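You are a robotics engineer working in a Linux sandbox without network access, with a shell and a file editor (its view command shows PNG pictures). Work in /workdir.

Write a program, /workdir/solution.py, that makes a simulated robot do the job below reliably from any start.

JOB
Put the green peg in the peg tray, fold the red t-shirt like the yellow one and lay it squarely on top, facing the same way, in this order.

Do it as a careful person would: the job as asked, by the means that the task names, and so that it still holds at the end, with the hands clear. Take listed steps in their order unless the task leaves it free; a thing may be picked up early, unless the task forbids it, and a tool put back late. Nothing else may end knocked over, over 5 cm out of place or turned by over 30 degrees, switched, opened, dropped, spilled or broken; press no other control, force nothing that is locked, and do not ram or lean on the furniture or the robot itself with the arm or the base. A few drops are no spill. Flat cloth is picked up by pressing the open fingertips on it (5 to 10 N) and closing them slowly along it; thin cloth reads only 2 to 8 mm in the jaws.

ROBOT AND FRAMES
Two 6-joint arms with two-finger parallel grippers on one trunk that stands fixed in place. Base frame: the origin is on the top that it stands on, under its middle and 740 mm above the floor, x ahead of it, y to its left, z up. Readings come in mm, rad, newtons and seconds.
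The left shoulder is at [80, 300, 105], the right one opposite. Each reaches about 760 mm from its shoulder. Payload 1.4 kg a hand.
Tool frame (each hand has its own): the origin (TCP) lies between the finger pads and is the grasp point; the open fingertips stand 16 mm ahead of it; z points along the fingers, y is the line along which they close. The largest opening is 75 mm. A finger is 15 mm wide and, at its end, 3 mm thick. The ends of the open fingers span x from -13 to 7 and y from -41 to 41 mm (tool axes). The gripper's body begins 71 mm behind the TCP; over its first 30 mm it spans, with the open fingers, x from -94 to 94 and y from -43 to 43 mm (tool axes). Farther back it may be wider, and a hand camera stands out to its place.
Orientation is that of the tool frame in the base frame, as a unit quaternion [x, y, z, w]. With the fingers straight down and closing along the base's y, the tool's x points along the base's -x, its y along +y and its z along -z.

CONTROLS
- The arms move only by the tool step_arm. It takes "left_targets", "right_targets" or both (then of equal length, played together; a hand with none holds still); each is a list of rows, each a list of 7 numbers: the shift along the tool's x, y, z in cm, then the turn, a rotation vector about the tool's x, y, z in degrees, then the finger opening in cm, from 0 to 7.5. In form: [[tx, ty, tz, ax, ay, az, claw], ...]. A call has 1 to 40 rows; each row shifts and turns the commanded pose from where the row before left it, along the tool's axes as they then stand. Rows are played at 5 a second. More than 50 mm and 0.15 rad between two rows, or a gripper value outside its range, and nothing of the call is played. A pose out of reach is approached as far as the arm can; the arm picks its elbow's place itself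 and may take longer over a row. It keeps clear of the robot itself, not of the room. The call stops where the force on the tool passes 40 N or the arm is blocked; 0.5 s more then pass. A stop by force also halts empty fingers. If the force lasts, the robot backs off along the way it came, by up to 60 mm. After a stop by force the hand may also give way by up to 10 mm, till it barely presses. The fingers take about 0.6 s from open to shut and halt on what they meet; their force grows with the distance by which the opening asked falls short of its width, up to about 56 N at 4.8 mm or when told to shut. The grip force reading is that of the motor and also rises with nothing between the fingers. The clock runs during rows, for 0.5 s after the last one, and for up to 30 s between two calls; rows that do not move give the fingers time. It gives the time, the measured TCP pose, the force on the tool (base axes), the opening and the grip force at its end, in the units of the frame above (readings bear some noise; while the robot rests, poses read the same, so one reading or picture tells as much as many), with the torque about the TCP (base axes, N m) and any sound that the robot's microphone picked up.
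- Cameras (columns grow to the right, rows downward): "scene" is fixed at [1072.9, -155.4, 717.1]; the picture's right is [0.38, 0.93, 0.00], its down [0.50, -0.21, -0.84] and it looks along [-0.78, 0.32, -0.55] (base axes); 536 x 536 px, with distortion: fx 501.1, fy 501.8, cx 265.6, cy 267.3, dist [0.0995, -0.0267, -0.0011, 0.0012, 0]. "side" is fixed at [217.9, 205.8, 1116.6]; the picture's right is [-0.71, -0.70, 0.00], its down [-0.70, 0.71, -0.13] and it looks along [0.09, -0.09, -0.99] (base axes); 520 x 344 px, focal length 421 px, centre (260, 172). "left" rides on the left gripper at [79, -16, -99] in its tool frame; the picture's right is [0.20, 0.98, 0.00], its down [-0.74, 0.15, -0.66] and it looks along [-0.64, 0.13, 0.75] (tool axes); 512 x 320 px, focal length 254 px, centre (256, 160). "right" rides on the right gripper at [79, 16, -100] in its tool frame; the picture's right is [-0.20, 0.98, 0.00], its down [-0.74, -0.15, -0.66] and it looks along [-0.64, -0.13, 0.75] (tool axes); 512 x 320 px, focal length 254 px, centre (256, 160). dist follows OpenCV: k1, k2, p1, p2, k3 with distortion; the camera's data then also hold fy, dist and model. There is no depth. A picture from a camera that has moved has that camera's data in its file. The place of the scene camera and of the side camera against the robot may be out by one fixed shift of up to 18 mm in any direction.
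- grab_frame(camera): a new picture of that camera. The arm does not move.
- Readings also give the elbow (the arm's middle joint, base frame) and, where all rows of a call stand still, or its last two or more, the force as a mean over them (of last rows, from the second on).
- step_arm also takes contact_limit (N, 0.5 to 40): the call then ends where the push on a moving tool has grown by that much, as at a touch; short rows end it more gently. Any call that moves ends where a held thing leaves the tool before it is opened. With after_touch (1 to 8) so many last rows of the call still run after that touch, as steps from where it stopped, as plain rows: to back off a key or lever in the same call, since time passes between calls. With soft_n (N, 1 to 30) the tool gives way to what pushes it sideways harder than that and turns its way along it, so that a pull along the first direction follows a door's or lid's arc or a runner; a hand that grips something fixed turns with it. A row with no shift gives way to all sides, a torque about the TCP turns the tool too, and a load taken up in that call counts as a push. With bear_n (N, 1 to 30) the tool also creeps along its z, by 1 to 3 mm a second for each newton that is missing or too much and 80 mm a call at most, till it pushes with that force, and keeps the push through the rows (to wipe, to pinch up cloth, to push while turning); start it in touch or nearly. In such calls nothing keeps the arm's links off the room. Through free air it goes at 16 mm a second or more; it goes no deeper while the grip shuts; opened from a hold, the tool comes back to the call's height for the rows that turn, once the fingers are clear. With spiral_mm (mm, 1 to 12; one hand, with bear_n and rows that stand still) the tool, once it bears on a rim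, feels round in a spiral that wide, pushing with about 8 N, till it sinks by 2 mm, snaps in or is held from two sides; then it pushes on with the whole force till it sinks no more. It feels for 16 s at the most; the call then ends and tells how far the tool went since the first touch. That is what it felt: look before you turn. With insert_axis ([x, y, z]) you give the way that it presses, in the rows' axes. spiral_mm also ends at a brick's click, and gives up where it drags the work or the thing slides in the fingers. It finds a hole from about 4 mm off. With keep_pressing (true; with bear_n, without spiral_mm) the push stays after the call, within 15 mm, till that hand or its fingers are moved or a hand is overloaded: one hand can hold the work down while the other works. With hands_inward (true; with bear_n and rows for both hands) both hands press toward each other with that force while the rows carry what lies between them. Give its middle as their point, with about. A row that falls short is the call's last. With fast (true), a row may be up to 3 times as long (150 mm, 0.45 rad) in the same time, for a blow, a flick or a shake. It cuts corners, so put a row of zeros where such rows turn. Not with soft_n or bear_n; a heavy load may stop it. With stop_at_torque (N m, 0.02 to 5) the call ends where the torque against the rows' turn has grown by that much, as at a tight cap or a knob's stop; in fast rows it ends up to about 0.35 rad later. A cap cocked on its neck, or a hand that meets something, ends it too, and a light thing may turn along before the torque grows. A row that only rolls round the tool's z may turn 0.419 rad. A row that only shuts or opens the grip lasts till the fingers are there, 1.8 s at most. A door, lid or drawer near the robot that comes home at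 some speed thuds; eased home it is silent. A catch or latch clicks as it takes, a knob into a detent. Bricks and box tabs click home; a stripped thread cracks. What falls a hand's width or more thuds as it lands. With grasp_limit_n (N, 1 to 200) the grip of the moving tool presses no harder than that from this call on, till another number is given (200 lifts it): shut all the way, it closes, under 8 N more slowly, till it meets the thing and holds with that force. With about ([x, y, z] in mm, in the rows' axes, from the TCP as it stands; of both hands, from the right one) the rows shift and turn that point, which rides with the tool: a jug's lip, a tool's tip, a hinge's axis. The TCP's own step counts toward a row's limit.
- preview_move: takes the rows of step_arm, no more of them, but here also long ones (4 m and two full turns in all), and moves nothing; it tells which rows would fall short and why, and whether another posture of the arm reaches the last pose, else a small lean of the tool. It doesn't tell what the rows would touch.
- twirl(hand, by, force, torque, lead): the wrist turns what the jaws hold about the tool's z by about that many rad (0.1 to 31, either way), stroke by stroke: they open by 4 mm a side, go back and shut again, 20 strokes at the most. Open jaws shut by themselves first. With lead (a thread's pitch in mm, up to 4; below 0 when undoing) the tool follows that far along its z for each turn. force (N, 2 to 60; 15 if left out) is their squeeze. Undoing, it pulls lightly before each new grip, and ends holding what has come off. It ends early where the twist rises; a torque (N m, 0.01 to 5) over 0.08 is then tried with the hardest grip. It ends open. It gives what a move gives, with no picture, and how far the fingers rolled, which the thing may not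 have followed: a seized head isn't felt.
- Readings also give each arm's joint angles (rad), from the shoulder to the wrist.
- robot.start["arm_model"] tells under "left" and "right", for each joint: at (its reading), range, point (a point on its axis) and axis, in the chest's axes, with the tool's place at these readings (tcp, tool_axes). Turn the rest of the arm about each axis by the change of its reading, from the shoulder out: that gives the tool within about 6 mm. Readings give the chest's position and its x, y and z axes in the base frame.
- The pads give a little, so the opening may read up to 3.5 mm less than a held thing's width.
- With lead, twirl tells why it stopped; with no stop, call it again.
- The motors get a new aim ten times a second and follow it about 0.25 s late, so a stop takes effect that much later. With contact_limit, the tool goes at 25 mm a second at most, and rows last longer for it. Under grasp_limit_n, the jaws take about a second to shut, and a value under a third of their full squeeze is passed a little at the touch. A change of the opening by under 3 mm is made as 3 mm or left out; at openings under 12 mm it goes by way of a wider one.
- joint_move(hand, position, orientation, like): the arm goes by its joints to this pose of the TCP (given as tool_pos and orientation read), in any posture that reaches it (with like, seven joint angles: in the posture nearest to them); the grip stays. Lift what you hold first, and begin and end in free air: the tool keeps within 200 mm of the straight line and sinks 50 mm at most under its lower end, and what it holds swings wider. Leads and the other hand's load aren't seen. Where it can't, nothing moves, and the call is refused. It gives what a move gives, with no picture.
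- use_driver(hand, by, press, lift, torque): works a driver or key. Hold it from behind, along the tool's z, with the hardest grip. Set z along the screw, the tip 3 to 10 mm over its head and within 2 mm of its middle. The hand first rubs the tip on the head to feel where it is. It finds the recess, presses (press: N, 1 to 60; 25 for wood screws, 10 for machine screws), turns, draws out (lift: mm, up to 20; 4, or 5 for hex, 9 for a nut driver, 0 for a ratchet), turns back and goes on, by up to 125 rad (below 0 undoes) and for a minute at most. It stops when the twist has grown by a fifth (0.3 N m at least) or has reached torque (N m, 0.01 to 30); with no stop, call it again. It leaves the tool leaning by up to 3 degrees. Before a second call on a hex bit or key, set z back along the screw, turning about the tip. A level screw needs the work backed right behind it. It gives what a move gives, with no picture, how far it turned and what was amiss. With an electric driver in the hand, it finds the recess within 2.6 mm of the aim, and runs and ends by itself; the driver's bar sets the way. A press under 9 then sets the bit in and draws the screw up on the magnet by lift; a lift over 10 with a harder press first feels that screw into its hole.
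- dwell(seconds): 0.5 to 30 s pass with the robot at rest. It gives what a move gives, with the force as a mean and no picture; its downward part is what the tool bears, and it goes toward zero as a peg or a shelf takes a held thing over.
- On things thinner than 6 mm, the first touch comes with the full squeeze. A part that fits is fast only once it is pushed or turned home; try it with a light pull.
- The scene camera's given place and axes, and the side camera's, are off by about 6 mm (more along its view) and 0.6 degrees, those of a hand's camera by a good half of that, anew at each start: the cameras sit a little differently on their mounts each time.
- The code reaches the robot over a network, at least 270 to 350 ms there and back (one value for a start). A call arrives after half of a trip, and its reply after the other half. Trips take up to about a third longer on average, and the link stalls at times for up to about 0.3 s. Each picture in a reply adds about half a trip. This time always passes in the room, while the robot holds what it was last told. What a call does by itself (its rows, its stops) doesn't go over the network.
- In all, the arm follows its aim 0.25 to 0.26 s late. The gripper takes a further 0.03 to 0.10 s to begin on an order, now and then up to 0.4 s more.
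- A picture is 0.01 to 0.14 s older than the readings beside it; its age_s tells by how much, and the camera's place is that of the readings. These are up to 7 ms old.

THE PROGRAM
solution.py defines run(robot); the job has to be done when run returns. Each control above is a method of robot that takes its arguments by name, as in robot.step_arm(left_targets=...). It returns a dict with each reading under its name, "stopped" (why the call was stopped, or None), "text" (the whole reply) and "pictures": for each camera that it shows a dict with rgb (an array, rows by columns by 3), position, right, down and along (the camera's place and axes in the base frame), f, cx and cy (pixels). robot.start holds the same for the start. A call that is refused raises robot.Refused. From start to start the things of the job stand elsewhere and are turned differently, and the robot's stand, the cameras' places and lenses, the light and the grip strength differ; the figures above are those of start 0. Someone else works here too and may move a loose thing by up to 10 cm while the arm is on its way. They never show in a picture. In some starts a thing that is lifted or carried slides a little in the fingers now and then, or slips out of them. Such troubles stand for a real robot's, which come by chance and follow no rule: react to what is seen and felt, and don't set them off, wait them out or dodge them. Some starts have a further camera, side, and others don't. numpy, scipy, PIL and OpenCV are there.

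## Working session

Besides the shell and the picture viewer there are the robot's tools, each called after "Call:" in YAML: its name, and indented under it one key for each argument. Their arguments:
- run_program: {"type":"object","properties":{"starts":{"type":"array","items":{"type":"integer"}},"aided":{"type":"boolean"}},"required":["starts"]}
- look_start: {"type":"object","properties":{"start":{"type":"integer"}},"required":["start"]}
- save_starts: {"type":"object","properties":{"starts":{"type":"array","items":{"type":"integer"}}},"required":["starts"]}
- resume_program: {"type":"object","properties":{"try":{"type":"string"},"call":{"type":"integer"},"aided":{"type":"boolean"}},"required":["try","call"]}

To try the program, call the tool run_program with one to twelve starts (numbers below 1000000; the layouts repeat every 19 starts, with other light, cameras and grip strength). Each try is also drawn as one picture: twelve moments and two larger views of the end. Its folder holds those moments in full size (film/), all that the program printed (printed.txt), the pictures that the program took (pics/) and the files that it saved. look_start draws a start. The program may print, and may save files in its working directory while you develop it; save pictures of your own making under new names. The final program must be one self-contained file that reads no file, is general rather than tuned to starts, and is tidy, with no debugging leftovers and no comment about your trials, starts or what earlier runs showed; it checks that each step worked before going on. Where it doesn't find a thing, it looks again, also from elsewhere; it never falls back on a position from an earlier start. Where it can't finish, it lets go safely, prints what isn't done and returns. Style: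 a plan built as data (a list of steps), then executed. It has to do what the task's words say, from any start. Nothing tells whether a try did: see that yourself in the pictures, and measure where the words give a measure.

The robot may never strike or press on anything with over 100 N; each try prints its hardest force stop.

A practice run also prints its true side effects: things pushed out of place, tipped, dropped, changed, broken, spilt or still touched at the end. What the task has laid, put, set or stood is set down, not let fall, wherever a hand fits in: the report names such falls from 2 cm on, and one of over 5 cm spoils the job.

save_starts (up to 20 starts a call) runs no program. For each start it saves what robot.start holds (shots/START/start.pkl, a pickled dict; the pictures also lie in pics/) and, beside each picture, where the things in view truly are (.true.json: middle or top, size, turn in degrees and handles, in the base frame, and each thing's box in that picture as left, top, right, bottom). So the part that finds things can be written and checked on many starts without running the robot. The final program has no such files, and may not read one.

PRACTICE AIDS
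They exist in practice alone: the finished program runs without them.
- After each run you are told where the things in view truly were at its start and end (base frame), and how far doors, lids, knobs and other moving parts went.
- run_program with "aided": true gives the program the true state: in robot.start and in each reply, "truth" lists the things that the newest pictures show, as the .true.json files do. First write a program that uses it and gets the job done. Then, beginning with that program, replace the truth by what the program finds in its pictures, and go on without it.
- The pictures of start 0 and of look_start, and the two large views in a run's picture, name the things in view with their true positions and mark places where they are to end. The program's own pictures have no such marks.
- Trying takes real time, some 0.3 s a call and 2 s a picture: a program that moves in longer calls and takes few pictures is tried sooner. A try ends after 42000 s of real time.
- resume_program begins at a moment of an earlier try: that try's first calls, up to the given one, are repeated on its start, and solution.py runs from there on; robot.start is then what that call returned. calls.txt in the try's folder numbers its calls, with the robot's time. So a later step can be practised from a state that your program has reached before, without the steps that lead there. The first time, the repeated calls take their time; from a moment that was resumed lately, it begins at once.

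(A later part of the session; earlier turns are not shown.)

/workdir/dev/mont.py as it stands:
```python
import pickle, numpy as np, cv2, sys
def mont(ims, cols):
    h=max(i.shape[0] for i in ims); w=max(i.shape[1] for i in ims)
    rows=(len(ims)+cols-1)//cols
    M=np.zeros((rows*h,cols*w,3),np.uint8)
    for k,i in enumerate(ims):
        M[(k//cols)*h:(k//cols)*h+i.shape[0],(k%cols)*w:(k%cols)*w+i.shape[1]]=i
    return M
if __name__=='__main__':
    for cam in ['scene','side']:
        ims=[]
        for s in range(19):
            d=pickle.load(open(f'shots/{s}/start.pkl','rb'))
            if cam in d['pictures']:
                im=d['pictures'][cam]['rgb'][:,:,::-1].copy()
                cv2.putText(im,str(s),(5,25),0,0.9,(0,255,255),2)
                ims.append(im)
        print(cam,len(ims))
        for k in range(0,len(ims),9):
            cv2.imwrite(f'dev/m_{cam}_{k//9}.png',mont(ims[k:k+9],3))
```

View /workdir/dev/o.png

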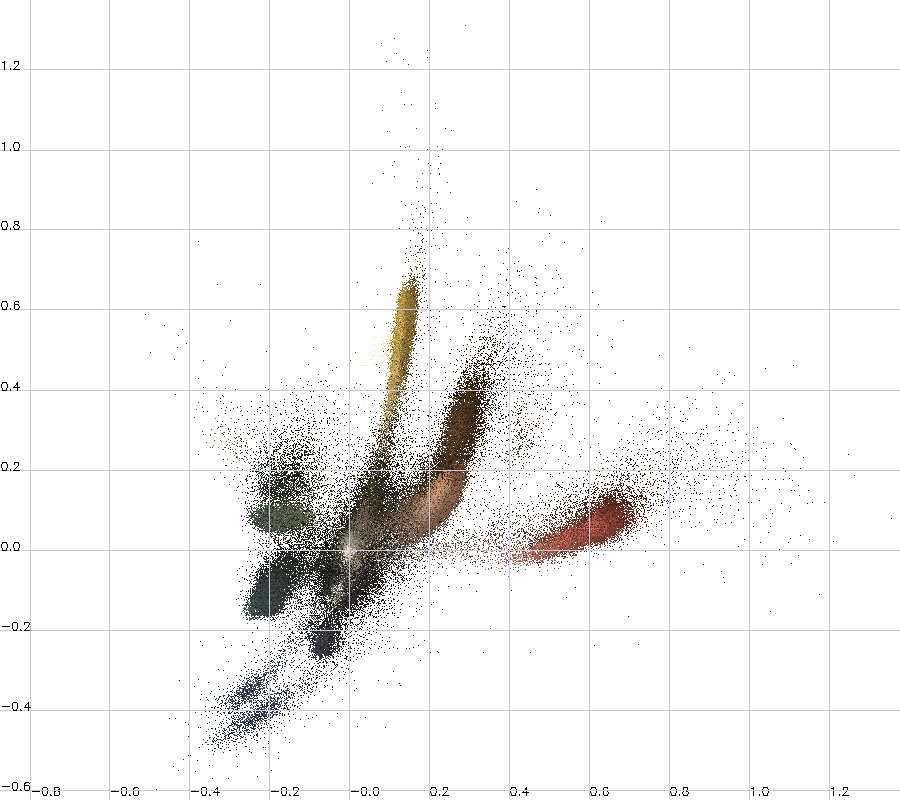

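```bash
cd /workdir; wc -l dev/*.py; cat dev/kin.py dev/base.py
```

```text
  193 dev/base.py
   15 dev/chk1.py
   30 dev/col.py
   30 dev/e1.py
   46 dev/e2.py
   99 dev/e3.py
  150 dev/e4.py
   44 dev/fake.py
   38 dev/fit2.py
   25 dev/fit3.py
   18 dev/fit4.py
   29 dev/fitcol.py
   25 dev/fitj.py
   57 dev/kin.py
   20 dev/mont.py
  113 dev/mot0.py
  115 dev/opt0.py
   24 dev/ortho.py
   43 dev/show.py
   16 dev/tr.py
    8 dev/tr2.py
 1138 total
import math
import numpy as np
from scipy.spatial.transform import Rotation as Rot

HANDS = ("left", "right")
AXIS = {"left": np.array([60.0, 300.0]), "right": np.array([60.0, -300.0])}
SHOULDER_OUT, SHOULDER_Z = 20.0, 105.0
UPPER, FORE, FORE_BEND, WRIST, HAND, CRANK = 264.0, 252.2, 0.2402, 74.0, 166.3, 44.0
LOW = np.array([-2.5, -1.53, 0.30, -1.535, -1.535, -2.059])
HIGH = np.array([2.5, 2.05, 3.05, 1.535, 1.535, 2.059])
UP = np.array([0.0, 0.0, 1.0])


def unit(v):
    v = np.asarray(v, float)
    return v / max(np.linalg.norm(v), 1e-9)


def forward(hand, q, links=False):
    """Tool pose for the joints (pan, shoulder, elbow, pitch, yaw, roll)."""
    out = np.array([math.cos(q[0]), math.sin(q[0]), 0.0])
    side = np.cross(UP, out)
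    ray = lambda a: math.sin(a) * out + math.cos(a) * UP
    shoulder = np.append(AXIS[hand], SHOULDER_Z) + SHOULDER_OUT * out
    elbow = shoulder + UPPER * ray(q[1])
    wrist = elbow + FORE * ray(q[1] + q[2] - FORE_BEND)
    pitch = q[1] + q[2] + q[3]
    knuckle = wrist + WRIST * ray(pitch)
    z = math.cos(q[4]) * ray(pitch) + math.sin(q[4]) * side
    x0 = ray(pitch + math.pi / 2)
    x = math.cos(q[5]) * x0 + math.sin(q[5]) * np.cross(z, x0)
    p, R = knuckle + HAND * z + CRANK * x, np.column_stack([x, np.cross(z, x), z])
    return (p, R, [shoulder, elbow, wrist, knuckle]) if links else (p, R)


def inverse(hand, p, R):
    """Joints for a tool pose, or None where the links can't span it."""
    x, z = R[:, 0], R[:, 2]
    knuckle = p - HAND * z - CRANK * x
    d = knuckle[:2] - AXIS[hand]
    pan = math.atan2(d[1], d[0])
    out = np.array([math.cos(pan), math.sin(pan), 0.0])
    side = np.array([-out[1], out[0], 0.0])
    yaw = math.asin(max(-1.0, min(1.0, z @ side)))
    pitch = math.atan2(z @ out, z[2])
    if pitch < -0.5:
        pitch += 2 * math.pi
    r = math.hypot(*d) - SHOULDER_OUT - WRIST * math.sin(pitch)
    h = knuckle[2] - SHOULDER_Z - WRIST * math.cos(pitch)
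    c = (r * r + h * h - UPPER ** 2 - FORE ** 2) / (2 * UPPER * FORE)
    if abs(c) > 1:
        return None
    bend = math.acos(c)
    lift = math.atan2(r, h) - math.atan2(FORE * math.sin(bend), UPPER + FORE * c)
    x0 = math.cos(pitch) * out - math.sin(pitch) * UP
    roll = math.atan2(x @ np.cross(z, x0), x @ x0)
    return np.array([pan, lift, bend + FORE_BEND, pitch - lift - bend - FORE_BEND, yaw, roll])
import itertools, time, builtins, pickle
def print(*a):
    with open('log.txt','a') as f: builtins.print(*a,file=f)
PEGS=[(252,-82),(206,-194),(263,-172),(315,-24),(235,-58),(181,-95),(191,-144),(225,153),(117,15),(317,-69),(196,-209),(171,18),(165,81),(273,-64),(156,-32),(247,-120),(233,-151),(59,-107),(191,6)]
def layout(robot):
    p=[t for t in robot.start['truth'] if t['name']=='green peg'][0]['centre']
    return int(np.argmin([math.hypot(p[0]-a,p[1]-b) for a,b in PEGS]))
np.set_printoptions(precision=1, suppress=True, linewidth=200)
U = unit([1, 1, 0]); V = unit([-1, 1, 0])
T = lambda u, v, z: u * U + v * V + z * UP
uvz = lambda p: np.array([np.dot(p, U), np.dot(p, V), p[2]])
def az(a): return np.array([math.cos(a), math.sin(a), 0])
def margin(hand, p, R):
    q = inverse(hand, p, R)
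    return -9.0 if q is None else float(min((q - LOW).min(), (HIGH - q).min()))

HAND_BALLS = np.array([[79, 0, -99, 24], [30, 0, -120, 18], [-44, 0, -105, 50], [-70, 0, -88, 40], [-20, 0, -45, 28], [-44, 0, -166, 45]], float)
RADII = np.concatenate([HAND_BALLS[:, 3], [40, 48, 40, 42, 45, 55, 45]])

def chain(hand, Q):
    """Batched forward kinematics: TCP, axes and spheres for joint rows Q."""
    Q = np.atleast_2d(Q); zero = np.zeros(len(Q)); col = lambda a: a[:, None]
    out = np.stack([np.cos(Q[:, 0]), np.sin(Q[:, 0]), zero], 1)
    side = np.stack([-out[:, 1], out[:, 0], zero], 1)
    ray = lambda a: col(np.sin(a)) * out + col(np.cos(a)) * UP
    shoulder = np.append(AXIS[hand], SHOULDER_Z) + SHOULDER_OUT * out
    elbow = shoulder + UPPER * ray(Q[:, 1])
    wrist = elbow + FORE * ray(Q[:, 1] + Q[:, 2] - FORE_BEND)
    pitch = Q[:, 1] + Q[:, 2] + Q[:, 3]
    link, x0 = ray(pitch), ray(pitch + math.pi / 2)
    knuckle = wrist + WRIST * link
    c, s = col(np.cos(Q[:, 4])), col(np.sin(Q[:, 4]))
    z, y0 = c * link + s * side, c * side - s * link
    c, s = col(np.cos(Q[:, 5])), col(np.sin(Q[:, 5]))
    x, y = c * x0 + s * y0, c * y0 - s * x0
    p = knuckle + HAND * z + CRANK * x
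    R = np.stack([x, y, z], 2)
    balls = np.concatenate([p[:, None] + np.einsum("nij,kj->nki", R, HAND_BALLS[:, :3]),
                            np.stack([knuckle - 55 * x0, wrist, wrist - 35 * x0, (2 * wrist + elbow) / 3, (wrist + 2 * elbow) / 3, elbow, (elbow + shoulder) / 2], 1)], 1)
    return p, R, balls

def arm_for(hand, p, W):
    sp, cp, sy, cy, sr, cr = (f(W[:, k]) for k in range(3) for f in (np.sin, np.cos))
    along = WRIST + HAND * cy - CRANK * sr * sy
    side = HAND * sy + CRANK * sr * cy
    d = p[:2] - AXIS[hand]; far = max(math.hypot(*d), 1.0)
    turn = np.arcsin(np.clip(side / far, -0.99, 0.99))
    r = far * np.cos(turn) - SHOULDER_OUT - along * sp - CRANK * cr * cp
    h = p[2] - SHOULDER_Z - along * cp + CRANK * cr * sp
    span = np.hypot(r, h)
    c = np.clip((span ** 2 - UPPER ** 2 - FORE ** 2) / (2 * UPPER * FORE), -0.999, 0.98)
    bend = np.arccos(c)
    lift = np.arctan2(r, h) - np.arctan2(FORE * np.sin(bend), UPPER + FORE * c)
    return np.stack([math.atan2(d[1], d[0]) - turn, lift, bend + FORE_BEND, W[:, 0] - lift - bend - FORE_BEND, W[:, 1], W[:, 2]], 1), span

BOXES = []   # centre, axes (2x2), half sizes, top
def posture(goals, start, others=None, keep=0.25, iters=30):
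    hands = list(goals); w0 = np.concatenate([[start[h][1:4].sum(), *start[h][4:]] for h in hands]); n = len(w0)
    fixed = [chain(h, q)[2] for h, q in (others or {}).items()]
    def res(W):
        out = [keep * (W - w0)]; B = list(fixed)
        for i, h in enumerate(hands):
            q, span = arm_for(h, goals[h][0], W[:, 3 * i:3 * i + 3]); p, R, balls = chain(h, q); B.append(balls)
            out.append(0.6 * np.maximum(0, span - 500)[:, None])
            out += [w * (R[:, :, k] - d) for k, d, w in goals[h][1]]
            out.append(60 * np.maximum(0, np.maximum(LOW + 0.1 - q, q - HIGH + 0.1)))
            out.append(0.3 * np.maximum(0, RADII - balls[:, :, 2] + 5))
            out.append(0.3 * np.maximum(0, RADII + 55 - np.linalg.norm(balls[:, :, :2], axis=2)))
            out.append(0.3 * np.maximum(0, RADII[:6] + 80 - np.linalg.norm(balls[:, :6, :2] - AXIS[h], axis=2)))
            out.append(0.3 * np.maximum(0, RADII[:9] + 70 - np.linalg.norm(balls[:, :9, :2] - AXIS[h] * [1, -1], axis=2)))
            for c, ax, half, top in BOXES:
                e = np.maximum(0, np.abs((balls[:, :9, :2] - c) @ ax) - half)
                d = np.sqrt((e ** 2).sum(2) + np.maximum(0, balls[:, :9, 2] - top) ** 2)
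                out.append(0.3 * np.maximum(0, RADII[:9] + 5 - d))
        if len(B) == 2:
            d = np.linalg.norm(B[0][:, :, None] - B[1][:, None], axis=3) - RADII[:, None] - RADII
            out.append(0.15 * np.maximum(0, 35 - d).reshape(len(W), -1))
        return np.concatenate(out, 1)
    w = w0.copy(); E = np.vstack([np.zeros(n), 1e-5 * np.eye(n)]); A = np.array([1, .5, .25, .1, .03])[:, None]
    for it in range(iters):
        r = res(w + E); J = (r[1:] - r[0]) / 1e-5
        step = -np.linalg.solve(J @ J.T + 0.3 * np.eye(n), J @ r[0])
        W = w + A * step * min(1, 0.5 / (np.abs(step).max() + 1e-9))
        c = (res(W) ** 2).sum(1); k = c.argmin(); c0 = r[0] @ r[0]
        if c[k] < c0: w = W[k]
        if c[k] > c0 - 1e-3: break
    return {h: arm_for(h, goals[h][0], w[None, 3 * i:3 * i + 3])[0][0] for i, h in enumerate(hands)}, float((res(w[None])[0, n:] ** 2).sum())

def best_posture(goals, others=None):
    start = {}
    for h, goal in goals.items():
        seeds = arm_for(h, goal[0], np.array([[2.9 - max(0, goal[0][2] - 100) / 250, 0, r] for r in (-1.4, 0, 1.4)]))[0]
        start[h] = min((posture({h: goal}, {h: q}, others, keep=0.02) for q in seeds), key=lambda a: a[1])[0][h]
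    return posture(goals, start, others, keep=0.02)

def timed(qs, step=47.0, turn=0.142):
    hands = list(qs[-1]); t = np.linspace(0, len(qs) - 1, 16 * (len(qs) - 1) + 1)
    dense = {h: np.stack([np.interp(t, np.arange(len(qs)), [q[h][j] for q in qs]) for j in range(6)], 1) for h in hands}
    cost = np.zeros(len(t) - 1)
    for h in hands:
        p, R, _ = chain(h, dense[h])
        ang = np.arccos(np.clip((np.einsum("nij,nij->n", R[1:], R[:-1]) - 1) / 2, -1, 1))
        cost = np.maximum(cost, np.maximum(np.linalg.norm(np.diff(p, axis=0), axis=1) / step, ang / turn))
    s = np.concatenate([[0], np.cumsum(cost + 1e-6)]); at = np.linspace(0, s[-1], math.ceil(s[-1]) + 1)[1:]
    return {h: list(zip(*chain(h, np.stack([np.interp(at, s, dense[h][:, j]) for j in range(6)], 1))[:2])) for h in hands}

def clearance(q):
    if len(q) < 2: return 999
    a, b = (chain(h, q[h])[2][0] for h in HANDS)
    return (np.linalg.norm(a[:, None] - b, axis=2) - RADII[:, None] - RADII).min()

def track(q, keys, others=None):
    qs = [{h: q[h] for h in keys[0]}]
    for g in keys:
        nq, c = posture(g, qs[-1], others); qs.append(nq)
        e = max(np.linalg.norm(chain(h, nq[h])[0][0] - g[h][0]) for h in g)
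        if e > 3 or clearance(nq) < 12: print('   track: short by', round(e), 'clear', round(clearance(nq)), {h: uvz(g[h][0]) for h in g})
    return qs

def shifted(q, d):
    g = {}
    for h in q:
        p, R = forward(h, q[h]); g[h] = (p + (d[h] if isinstance(d, dict) else d), [(1, R[:, 1], 4.0), (2, R[:, 2], 4.0)])
    return g

def cat(*parts):
    return {h: sum((p[h] for p in parts), []) for h in parts[0]}

class Bot:
    def __init__(s, robot):
        s.robot = robot; s.r = robot.start; s.t0 = time.time()
        s.cmd = {h: s.meas(h) for h in HANDS}
        s.claw = {h: s.r[h + "_opening"] for h in HANDS}
        s.truth = {}; s.note(s.r); s.npic = 0
    def note(s, r):
        for t in r.get('truth', []):
            if 'centre' in t: s.truth[t['name']] = t
    def meas(s, h):
        return np.array(s.r[h + "_tool_pos"], float), Rot.from_quat(s.r[h + "_orientation"]).as_matrix()
    def q(s, hands=HANDS): return {h: inverse(h, *s.cmd[h]) for h in hands}
    def others(s, hands): return s.q([h for h in HANDS if h not in hands])
    def err(s, h): return s.meas(h)[0] - s.cmd[h][0]
    def rows(s, qs, claw=None, step=47.0):
        return {h: [(p, R, s.claw[h] if claw is None else claw) for p, R in v] for h, v in timed(qs, step).items()}
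    def still(s, q, claw, n=1):
        return {h: [(*forward(h, q[h]), claw)] * n for h in q}
    def go(s, qs, claw, tag, step=47.0, **kw):
        return s.play(s.rows(qs, claw, step), tag, **kw)
    def play(s, paths, tag='', **kw):
        n = max(len(v) for v in paths.values())
        paths = {h: v + [v[-1]] * (n - len(v)) for h, v in paths.items()}
        for k in range(0, n, 40):
            args = {}
            for h, path in paths.items():
                p, R = s.cmd[h]; rows = []
                for p1, R1, c in path[k:k + 40]:
                    rows.append([*(R.T @ (p1 - p) / 10), *np.degrees(Rot.from_matrix(R.T @ R1).as_rotvec()), min(7.5, max(0, c / 10))])
                    p, R = p1, R1; s.claw[h] = c
                args[h + "_targets"] = np.array(rows).tolist(); s.cmd[h] = (p, R)
            s.r = s.robot.step_arm(**args, **kw)
            extra = [l for l in s.r['text'].split('\n') if l and not l.startswith(('left_', 'right_', 'chest', 'clock', 'left joints', 'right joints'))]
            print(f"[{s.r['clock']:.1f}s real {time.time()-s.t0:.0f}] {tag} rows {len(rows)}", s.r['stopped'] or '', extra or '')
            for h in paths:
                p, R = s.meas(h)
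                print('    ', h, 'at', uvz(p), 'err', uvz(p - s.cmd[h][0]), np.degrees(Rot.from_matrix(R @ s.cmd[h][1].T).as_rotvec()), 'tilt', round(math.degrees(math.acos(min(1, -R[2, 2])))), 'open', s.r[h + '_opening'], 'F', s.r[h + '_wrist_force'], s.r[h+'_finger_force'])
                with open('joints.txt', 'a') as f:
                    builtins.print(h, tag.replace(' ', '_'), *np.round(inverse(h, *s.cmd[h]), 4), *np.round(inverse(h, *paths[h][max(0, min(k + 40, n) - 3)][:2]), 4), *s.r[h + '_joint angles'], file=f)
            if s.r['stopped'] or any('out of reach' in e for e in extra):
                for h in paths: s.cmd[h] = s.meas(h)
                return False
            if 'bear_n' in kw:
                for h in paths: s.cmd[h] = s.meas(h)
        return True
    def snap(s, tag, *cams):
        out = {}
        for c in cams:
            r = s.robot.grab_frame(camera=c); out[c] = r['pictures'][c]; s.note(r)
        t = s.truth.get('red t-shirt')
        print('   SNAP', tag, cams)
        if t: print('   truth', [uvz(p).round().astype(int).tolist() for p in t['own_corners']], 'neck', uvz(t['neck']).round(), 'open', t['lies_open'], 'top', t['top_z'], 'corners', [uvz(p).round().astype(int).tolist() for p in t['corners']])
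        with open('snaps.txt', 'a') as f: builtins.print(repr((tag, cams, s.truth)), file=f)
        return out
    def park(s):
        q = s.q(); up = track(q, [shifted(q, {h: UP * max(1, 130 - s.cmd[h][0][2]) for h in HANDS})])
        s.go(up + [PARK], 60, 'park')
    def travel(s, q, claw, tag):
        """to posture q by way of a higher one"""
        now = s.q(list(q)); o = s.others(q)
        a = track(now, [shifted(now, {h: UP * max(1, 130 - s.cmd[h][0][2]) for h in q})], o)
        b = track(q, [shifted(q, {h: UP * max(1, 130 - forward(h, q[h])[0][2]) for h in q})], o)
        return s.go(a + b[::-1], claw, tag)

PARK = {'left': np.array([1.15, -0.35, 1.7, 1.0, 0, 0]), 'right': np.array([-0.6, -0.35, 1.7, 1.0, 0, 0])}
```

```bash
cd /workdir; cat dev/e4.py dev/fake.py dev/show.py dev/ortho.py dev/mk.sh
```

```text
def choose(b, pts, closes, plan=None, wz=2.0):
    """the posture for a pinch, of the two ways round for each hand the one that also suits the carry"""
    best = None; o = b.others(pts)
    for sg in itertools.product((1, -1), repeat=len(pts)):
        g = {h: (pts[h], [(1, s * closes[h], 10.0), (2, -UP, wz)]) for h, s in zip(pts, sg)}
        q, c = best_posture(g, o)
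        c += 0.1 * sum(q[h][5] ** 2 for h in q)
        if plan and (best is None or c < best[0]):
            k = q; keys = plan(q)
            for key in keys:
                k, e = posture(key, k, o); c += 2 * e / len(keys)
        if best is None or c < best[0]: best = (c, q)
    print('   pinch cost', round(best[0], 1), 'clear', round(clearance(best[1])), {h: np.round(v * 57.3) for h, v in best[1].items()})
    return best[1]

def pinch(b, pts, closes, opening, plan, tag, hover=30, depth=18):
    pts = {h: p * [1, 1, 0] + 17 * UP for h, p in pts.items()}
    q = choose(b, pts, closes, plan); o = b.others(q)
    over = track(q, [shifted(q, hover * UP)], o)[-1]
    b.travel(over, opening, tag + ' over')
    for attempt in range(3):
        fix = {h: -b.err(h) * [1, 1, 0] * 0.7 for h in q}
        down = track(over, [shifted(q, fix), shifted(q, {h: fix[h] - depth * UP for h in q})], o)
        b.play(cat(b.rows(down, opening, 25), b.still(down[-1], opening), b.still(down[-1], 0)), tag + ' pinch')
        if all(b.r[h + '_opening'] > 0.6 for h in q): return q
        b.play(cat(b.still(down[-1], opening), b.rows([b.q(list(q)), over], opening)), tag + ' again'); depth += 6
    return q

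def keyed(q, pts, turn=0.0, wz=1.5, w=1.0):
    Rz = Rot.from_rotvec([0, 0, turn]).as_matrix(); out = {}
    for h in pts:
        R = Rz @ forward(h, q[h])[1]
        out[h] = (pts[h], [(0, R[:, 0], w), (1, R[:, 1], w), (2, -UP, wz)])
    return out

def heading(q):
    d = forward('left', q['left'])[0] - forward('right', q['right'])[0]
    return math.atan2(d[1], d[0])

def lay(b, qs, tag, opening=45, step=47.0, away=None):
    o = b.others(qs[-1]); up = track(qs[-1], [shifted(qs[-1], away or 50 * UP), shifted(qs[-1], 110 * UP)], o)
    low = track(qs[-1], [shifted(qs[-1], -3 * UP)], o)[-1]
    b.play(cat(b.rows(qs, 0, step), b.still(low, 0), b.still(low, opening), b.rows(up, opening)), tag)

def peg(b):
    t = b.truth['green peg']; tray = b.truth['peg tray']; blue = np.array(b.truth['blue peg']['centre'])
    a = math.radians(t['yaw']); p = np.array(t['centre']) * [1, 1, 0] + 21 * UP
    n = az(math.radians(tray['yaw'] + 90)); c = np.array(tray['centre']) * [1, 1, 0]
    goal = c - 11 * n * np.sign((blue - c) @ n)
    b.park(); b.snap('0', 'scene', 'side')
    q = choose(b, {'left': p}, {'left': az(a + math.pi / 2)})
    over = track(q, [shifted(q, 40 * UP)])[-1]
    b.travel(over, 45, 'peg over'); b.snap('peg', 'left', 'scene', 'side')
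    down = track(over, [shifted(q, -b.err('left') * [.7, .7, 0])])
    b.play(cat(b.rows(down, 45, 20), b.still(down[-1], 45), b.still(down[-1], 0)), 'peg grip', grasp_limit_n=25)
    q = choose(b, {'left': goal + 28 * UP}, {'left': n})
    over = track(q, [shifted(q, 45 * UP)])[-1]
    b.travel(over, 0, 'tray over'); b.snap('tray', 'left', 'scene', 'side')
    down = track(over, [shifted(q, -b.err('left') * [.7, .7, 0])])
    b.play(cat(b.rows(down, 0, 20), b.still(down[-1], 27), b.rows(down[::-1], 27, 25)), 'peg down', grasp_limit_n=200)

def stage_a(b, mode, cl, u0):
    t = b.truth['red t-shirt']; oc = np.array(t['own_corners']); c = np.array(t['centre']) * [1, 1, 0]
    A = unit((oc[3] - oc[2]) * [1, 1, 0]); B = np.cross(UP, A); aa = math.atan2(A[1], A[0])
    H = lambda a, bb: c + a * A + bb * B
    def plan(q):
        a0 = heading(q); m0 = sum(forward(h, q[h])[0] for h in HANDS) / 2
        def key(mid, a, w): return keyed(q, {'left': mid + w / 2 * az(a), 'right': mid - w / 2 * az(a)}, a - a0)
        if mode == 'direct': way = [(400, -230, 400, 70), (370, -225, 290, 70), (290, -220, 180, 70), (190, -215, 70, 70), (90, -212, 30, 70)]
        elif mode == 'curve': way = [(260, -450, 340, 0), (260, -440, 200, 0), (255, -390, 80, 5), (215, -300, 55, 25), (155, -240, 50, 48), (90, -205, 30, 68)]
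        elif mode == 'diag': way = [(330, -440, 340, 20), (320, -420, 220, 25), (290, -370, 90, 35), (220, -300, 55, 48), (160, -245, 50, 55), (100, -190, 30, 60)]
        way = [(T(u + u0, v, z), math.radians(a + 45)) for u, v, z, a in way]; m1, a1 = way[0]; W = 295
        keys = [key(m0 + 70 * UP, a0, 250)] + [key((m0 + (m1 - m0) * f ** 2) * [1, 1, 0] + UP * (80 + 300 * min(1, 1.25 * f)), a0 + (a1 - a0) * f, 260 + (W - 260) * f) for f in (0.25, 0.5, 0.75)]
        return keys + [key(m, a, W - 2 * k) for k, (m, a) in enumerate(way)]
    q = pinch(b, {'right': H(-136, 35), 'left': H(100, 17)}, {'right': az(aa + cl), 'left': az(aa + 1.57)}, 55, plan, 'A', hover=55)
    lay(b, track(b.q(), plan(q)), 'A lay', 55)
    b.park(); b.snap('A', 'scene', 'side')

def corners(b):
    t = b.truth['red t-shirt']
    return [np.array(p) for p in t['own_corners']], np.array(t['neck'])

def stage_b(b, along, uh, vf, level):
    oc, neck = corners(b); flat = np.array([1, 1, 0])
    tip, hem = oc[3] * flat, oc[0] * flat
    e = unit(hem - tip); n = np.cross(UP, e)
    ts = unit(neck * flat - tip)
    pts = {'right': tip + 12 * ts, 'left': hem - 22 * e - (20 if along else 10) * n}
    closes = {'right': np.cross(UP, ts), 'left': e if along else n}
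    dt, ds = 275, 80
    def plan(q):
        a0 = heading(q); p0 = {h: forward(h, q[h])[0] for h in HANDS}; a1 = math.pi / 4 - math.atan2(ds, dt)
        def key(v, z, dv, dz): return keyed(q, {'left': T(uh - 22, v, z), 'right': T(uh - 22 - dt, v + dv, z + dz)}, a1 - a0)
        rise = 0 if level else ds
        top = key(-440, 320, 0, rise); keys = [keyed(q, {h: p0[h] + 60 * UP for h in HANDS})]
        for f in (0.25, 0.5, 0.75):
            keys.append(keyed(q, {h: (p0[h] + (top[h][0] - p0[h]) * f ** 2) * flat + UP * (70 + (top[h][0][2] - 50) * min(1, 1.25 * f)) for h in HANDS}, (a1 - a0) * f))
        keys += [top, key(-435, 190, 0, rise), key(-400, 80, 35, 60), key(-300, 55, 65, 45), key(vf - 60, 55, 65, 45), key(vf + 45, 60, 58, 55)]
        keys += [key(vf + 5, 72, 10, 65), key(vf - 35, 55, -45, 45), key(vf - 55, 28, -75, 2)]
        return keys
    q = pinch(b, pts, closes, 45, plan, 'B')
    qs = track(b.q(), plan(q))
    b.go(qs[:6], 0, 'B hang'); b.snap('Bh', 'scene')
    b.go(qs[5:-3], 0, 'B drag'); b.snap('Bd', 'side')
    lay(b, qs[-4:], 'B lay', step=35)
    b.park(); b.snap('B', 'scene', 'side')

def arc(q, ends, height, wz=1.5, n=5, turn=0.0):
    p0 = {h: forward(h, q[h])[0] for h in ends}; keys = []
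    for k in range(1, n + 1):
        a = math.pi * k / n; f = (1 - math.cos(a)) / 2
        keys.append(keyed(q, {h: p0[h] + (ends[h] - p0[h]) * f + UP * height[h] * math.sin(a) for h in ends}, turn * f, wz))
    return keys

def stage_c(b, along, vf, width):
    oc, neck = corners(b); hem, tip, neck = uvz(oc[1]), uvz(oc[2]), uvz(neck)
    if tip[2] < -5: tip[1] += tip[2]
    v2 = vf - width + 4
    hp = np.array([hem[0] - 22, max(hem[1] + (20 if along else 10), -372)])
    f = min(0.93, (neck[1] + 370) / (neck[1] - tip[1])); sp = neck[:2] + f * (tip - neck)[:2] + [15, 0]
    ends = {'left': T(hp[0], 2 * v2 - hp[1], 28), 'right': T(sp[0], 2 * v2 - sp[1], 34)}
    plan = lambda q: arc(q, ends, {'left': 0.8 * (v2 - hp[1]), 'right': 0.7 * (v2 - sp[1])})
    q = pinch(b, {'left': T(*hp, 0), 'right': T(*sp, 0)}, {'left': U if along else V, 'right': U}, 45, plan, 'C')
    lay(b, track(b.q(), plan(q)), 'C lay', step=35)
    b.park(); b.snap('C', 'scene', 'side')

def stage_d(b, along, vf, width, length=222):
    oc, neck = corners(b); uh = (uvz(oc[0])[0] + uvz(oc[1])[0]) / 2; un = uvz(neck)[0]
    inset, back = (22, 12) if along else (12, 22)
    pts = {'left': T(uh - back, vf - inset, 0), 'right': T(uh - back, vf - width + inset, 0)}
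    uf = un + length - 8; d = uh - back - uf
    ends = {h: p - 2 * d * U + 40 * UP for h, p in pts.items()}
    plan = lambda q: arc(q, ends, {h: 0.65 * d for h in HANDS}, n=6)
    q = pinch(b, pts, {h: U if along else V for h in HANDS}, 50, plan, 'D')
    lay(b, track(b.q(), plan(q)), 'D lay', step=35)
    b.park(); b.snap('D', 'scene', 'side')

def run(robot):
    b = Bot(robot); L = layout(robot)
    for name, top in (('folded yellow t-shirt', 42), ('peg tray', 30)):
        t = b.truth[name]; a = math.radians(t['yaw'])
        BOXES.append((np.array(t['centre'][:2]), np.array([az(a)[:2], az(a + math.pi / 2)[:2]]).T, np.array(t['size'][:2]) / 2, top))
    k = [0, 2, 3, 4, 5, 6, 7, 8, 9, 11, 12, 14].index(L)
    mode = ('direct', 'curve', 'diag')[k % 3]; along = k // 3 % 2; level = k // 6
    print('VARIANT', L, mode, 'along', along, 'level', level)
    peg(b)
    stage_a(b, mode, 0.1, 0)
    stage_b(b, along, 455, -85, level)
    stage_c(b, along, -85, 185)
    stage_d(b, along, -85, 185)
"""dry run of solution.py against a kinematic stand-in (no physics)"""
import sys,pickle,json,glob,os,numpy as np,importlib.util,time
from scipy.spatial.transform import Rotation as Rot
def loadsol():
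    spec=importlib.util.spec_from_file_location('sol','/workdir/solution.py'); S=importlib.util.module_from_spec(spec); spec.loader.exec_module(S); return S
class Fake:
    class Refused(Exception): pass
    def __init__(s,n):
        s.start=pickle.load(open(f'/workdir/shots/{n}/start.pkl','rb'))
        T={}
        for f in glob.glob(f'/workdir/shots/{n}/pics/*.true.json'):
            for t in json.load(open(f))['things']: T[t['name'],'centre' in t]=t
        s.start['truth']=list(T.values()); s.r=dict(s.start); s.r['text']=''; s.n=0; s.shirt=T['red t-shirt',True]
    def step_arm(s,**k):
        r=dict(s.r); P={}
        for h in S.HANDS:
            if h+'_targets' in k:
                p=np.array(r[h+'_tool_pos']);R=Rot.from_quat(r[h+'_orientation']).as_matrix(); rows=k[h+'_targets']; assert len(rows)<=40; P[h]=[]
                for row in rows:
                    m=3 if k.get('fast') else 1
                    assert np.linalg.norm(row[:3])<=5*m and np.radians(np.linalg.norm(row[3:6]))<=0.15*m,row
                    p=p+R@np.array(row[:3])*10; R=R@Rot.from_rotvec(np.radians(row[3:6])).as_matrix()
                    if S.margin(h,p,R)<0: S.print('LIMIT',h,p,S.inverse(h,p,R))
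                    P[h].append(S.inverse(h,p,R))
                    b=S.chain(h,P[h][-1])[2][0]; c=(np.linalg.norm(b[:,:2],axis=1)-S.RADII).min()
                    if c<40: S.print('POLE',h,p,c)
                r[h+'_tool_pos']=p.tolist(); r[h+'_orientation']=Rot.from_matrix(R).as_quat().tolist(); r[h+'_opening']=max(3,row[6]*10)
        if len(P)==2:
            c=min(S.clearance(dict(zip(P,q))) for q in zip(*P.values()))
            if c<10: S.print('CLOSE',c)
        r['clock']+=0.85+0.2*len(rows); s.r=r; return r
    def grab_frame(s,camera):
        st=sys._getframe(1).f_locals.get('tag'); T=S.T
        sets={'A':([(438,-143,1),(400,-400,-50),(130,-400,-100),(130,-80,3)],(40,-350,1)),'B':([(455,-150,5),(455,-340,1),(170,-395,-20),(170,-230,5)],(45,-180,1)),'C':([(455,-150,5),(455,-200,5),(170,-130,9),(170,-230,5)],(45,-180,1))}
        if st in sets: s.shirt['own_corners']=[T(*p) for p in sets[st][0]]; s.shirt['neck']=T(*sets[st][1])
        return s.start
    def preview_move(s,**k): return {'text':''}
    def dwell(s,seconds): return s.r
if __name__=='__main__':
    os.makedirs('/tmp/fk',exist_ok=True); os.chdir('/tmp/fk')
    for n in map(int,sys.argv[1:]):
        if os.path.exists('log.txt'): os.remove('log.txt')
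        S=loadsol(); t=time.time(); f=Fake(n); S.run(f); print('start',n,'cpu',round(time.time()-t,1),'clock',round(f.r['clock'],1))
        print(''.join(l[:190].rstrip()+'\n' for l in open('log.txt') if not l.startswith(('     ','   truth','   SNAP'))))
"""python3 dev/show.py RUN cam tag[,tag..] [raw] [starts..]: ortho maps in table axes (right=-U.. up=-V) of tagged snaps"""
import cv2,sys,glob,json,numpy as np,os
sys.path.insert(0,'/workdir/dev')
from mont import mont
from ortho import project
U=np.array([1,1,0])/2**.5; V=np.array([-1,1,0])/2**.5
def load(f):
    c=json.load(open(f[:-4]+'.json')); c['rgb']=cv2.imread(f)[:,:,::-1].copy(); return c
def snaps(d):
    """[(tag, {cam: file}, truth)]"""
    fs=sorted(f for f in glob.glob(f'{d}/pics/*.png') if not os.path.basename(f).startswith('000_') and os.path.exists(f[:-4]+'.json')); out=[]
    if not os.path.exists(f'{d}/snaps.txt'): return out
    for l in open(f'{d}/snaps.txt'):
        tag,cams,truth=eval(l); got={}
        for c in cams:
            if fs: got[c]=fs.pop(0); assert c in got[c],(c,got[c])
        out.append((tag,got,truth))
    return out
def uvmap(c,z=3,res=1.6,u0=-80,u1=560,v0=-460,v1=60):
    Vv,Uu=np.meshgrid(np.arange(v1,v0,-res),np.arange(u0,u1,res),indexing='ij')
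    P=Uu[...,None]*U+Vv[...,None]*V+[0,0,z]
    uv=np.nan_to_num(project(c,P),nan=-9).astype(np.float32)
    im=cv2.remap(c['rgb'],uv[...,0]-0.5,uv[...,1]-0.5,cv2.INTER_LINEAR)[:,:,::-1].copy()
    px=lambda u,v:(int((u-u0)/res),int((v1-v)/res))
    for u in range(-100,900,100):
        for v in range(-400,200,100): cv2.circle(im,px(u,v),1 if u and v else 2,(255,255,0),-1)
    return im,px
if __name__=='__main__':
    run,cam,tags=sys.argv[1:4]; rest=sys.argv[4:]; raw='raw' in rest; only=[a for a in rest if a.isdigit()]; kw=dict((a.split('=')[0],float(a.split('=')[1])) for a in rest if '=' in a); cols=int(kw.pop('cols',0)); sc=kw.pop('sc',0.7)
    ims=[]
    for d in sorted(glob.glob(f'/workdir/runs/{run}_start*'),key=lambda d:int(d.split('start')[1].split('_')[0])):
        s=d.split('start')[1]
        if only and s not in only: continue
        for tag,got,truth in snaps(d):
            if tag in tags.split(',') and cam in got:
                c=load(got[cam])
                if raw: im=cv2.resize(c['rgb'][:,:,::-1],None,fx=sc,fy=sc,interpolation=cv2.INTER_AREA if sc<1 else cv2.INTER_CUBIC)
                else:
                    im,px=uvmap(c,**kw); t=truth.get('red t-shirt')
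                    if t:
                        for k,p in enumerate(t['own_corners']+[t['neck']]): cv2.putText(im,'0123n'[k],tuple(np.add(px(p@U,p@V),(-4,4)).tolist()),0,0.4,(0,255,0),1)
                cv2.putText(im,s+' '+tag,(5,20),0,0.7,(0,255,255),2); ims.append(im)
    cv2.imwrite('/workdir/dev/o.png',mont(ims,cols or (3 if len(ims)<10 else 4)))
import pickle,numpy as np,cv2,sys
sys.path.insert(0,'/workdir/dev')
from mont import mont
def project(c,P):
    d=P-np.array(c['position']); z=d@np.array(c['along']); z=np.where(z>1,z,np.nan); x=d@np.array(c['right'])/z; y=d@np.array(c['down'])/z
    if 'dist' in c:
        k1,k2,p1,p2,k3=c['dist']; r2=x*x+y*y; g=1+k1*r2+k2*r2**2+k3*r2**3
        x,y=x*g+2*p1*x*y+p2*(r2+2*x*x), y*g+p1*(r2+2*y*y)+2*p2*x*y
        x=np.where(r2<1.5,x,np.nan)
    return np.stack([c['cx']+c['f']*x,c['cy']+c.get('fy',c['f'])*y],-1)
def ortho(c,z=0,res=2,x0=-150,x1=900,y0=-450,y1=750):
    # image: up = +x, left = +y
    X,Y=np.meshgrid(np.arange(x1,x0,-res),np.arange(y1,y0,-res),indexing='ij')
    uv=np.nan_to_num(project(c,np.stack([X,Y,np.full(X.shape,z)],-1).astype(float)),nan=-9).astype(np.float32)
    im=cv2.remap(c['rgb'],uv[...,0]-0.5,uv[...,1]-0.5,cv2.INTER_LINEAR)[:,:,::-1].copy()
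    for x in range(-100,x1,100):
        for y in range(-400,y1,100): cv2.circle(im,(int((y1-y)/res),int((x1-x)/res)),2 if x and y else 3,(255,255,0),-1)
    return im
if __name__=='__main__':
    ims=[]
    for s in [0,17,7,5]:
        d=pickle.load(open(f'shots/{s}/start.pkl','rb'))
        ims.append(ortho(d['pictures']['side']))
    cv2.imwrite('dev/o.png',mont(ims,2))
#!/bin/sh
cd /workdir; cat dev/kin.py dev/base.py "$@" > solution.py
```

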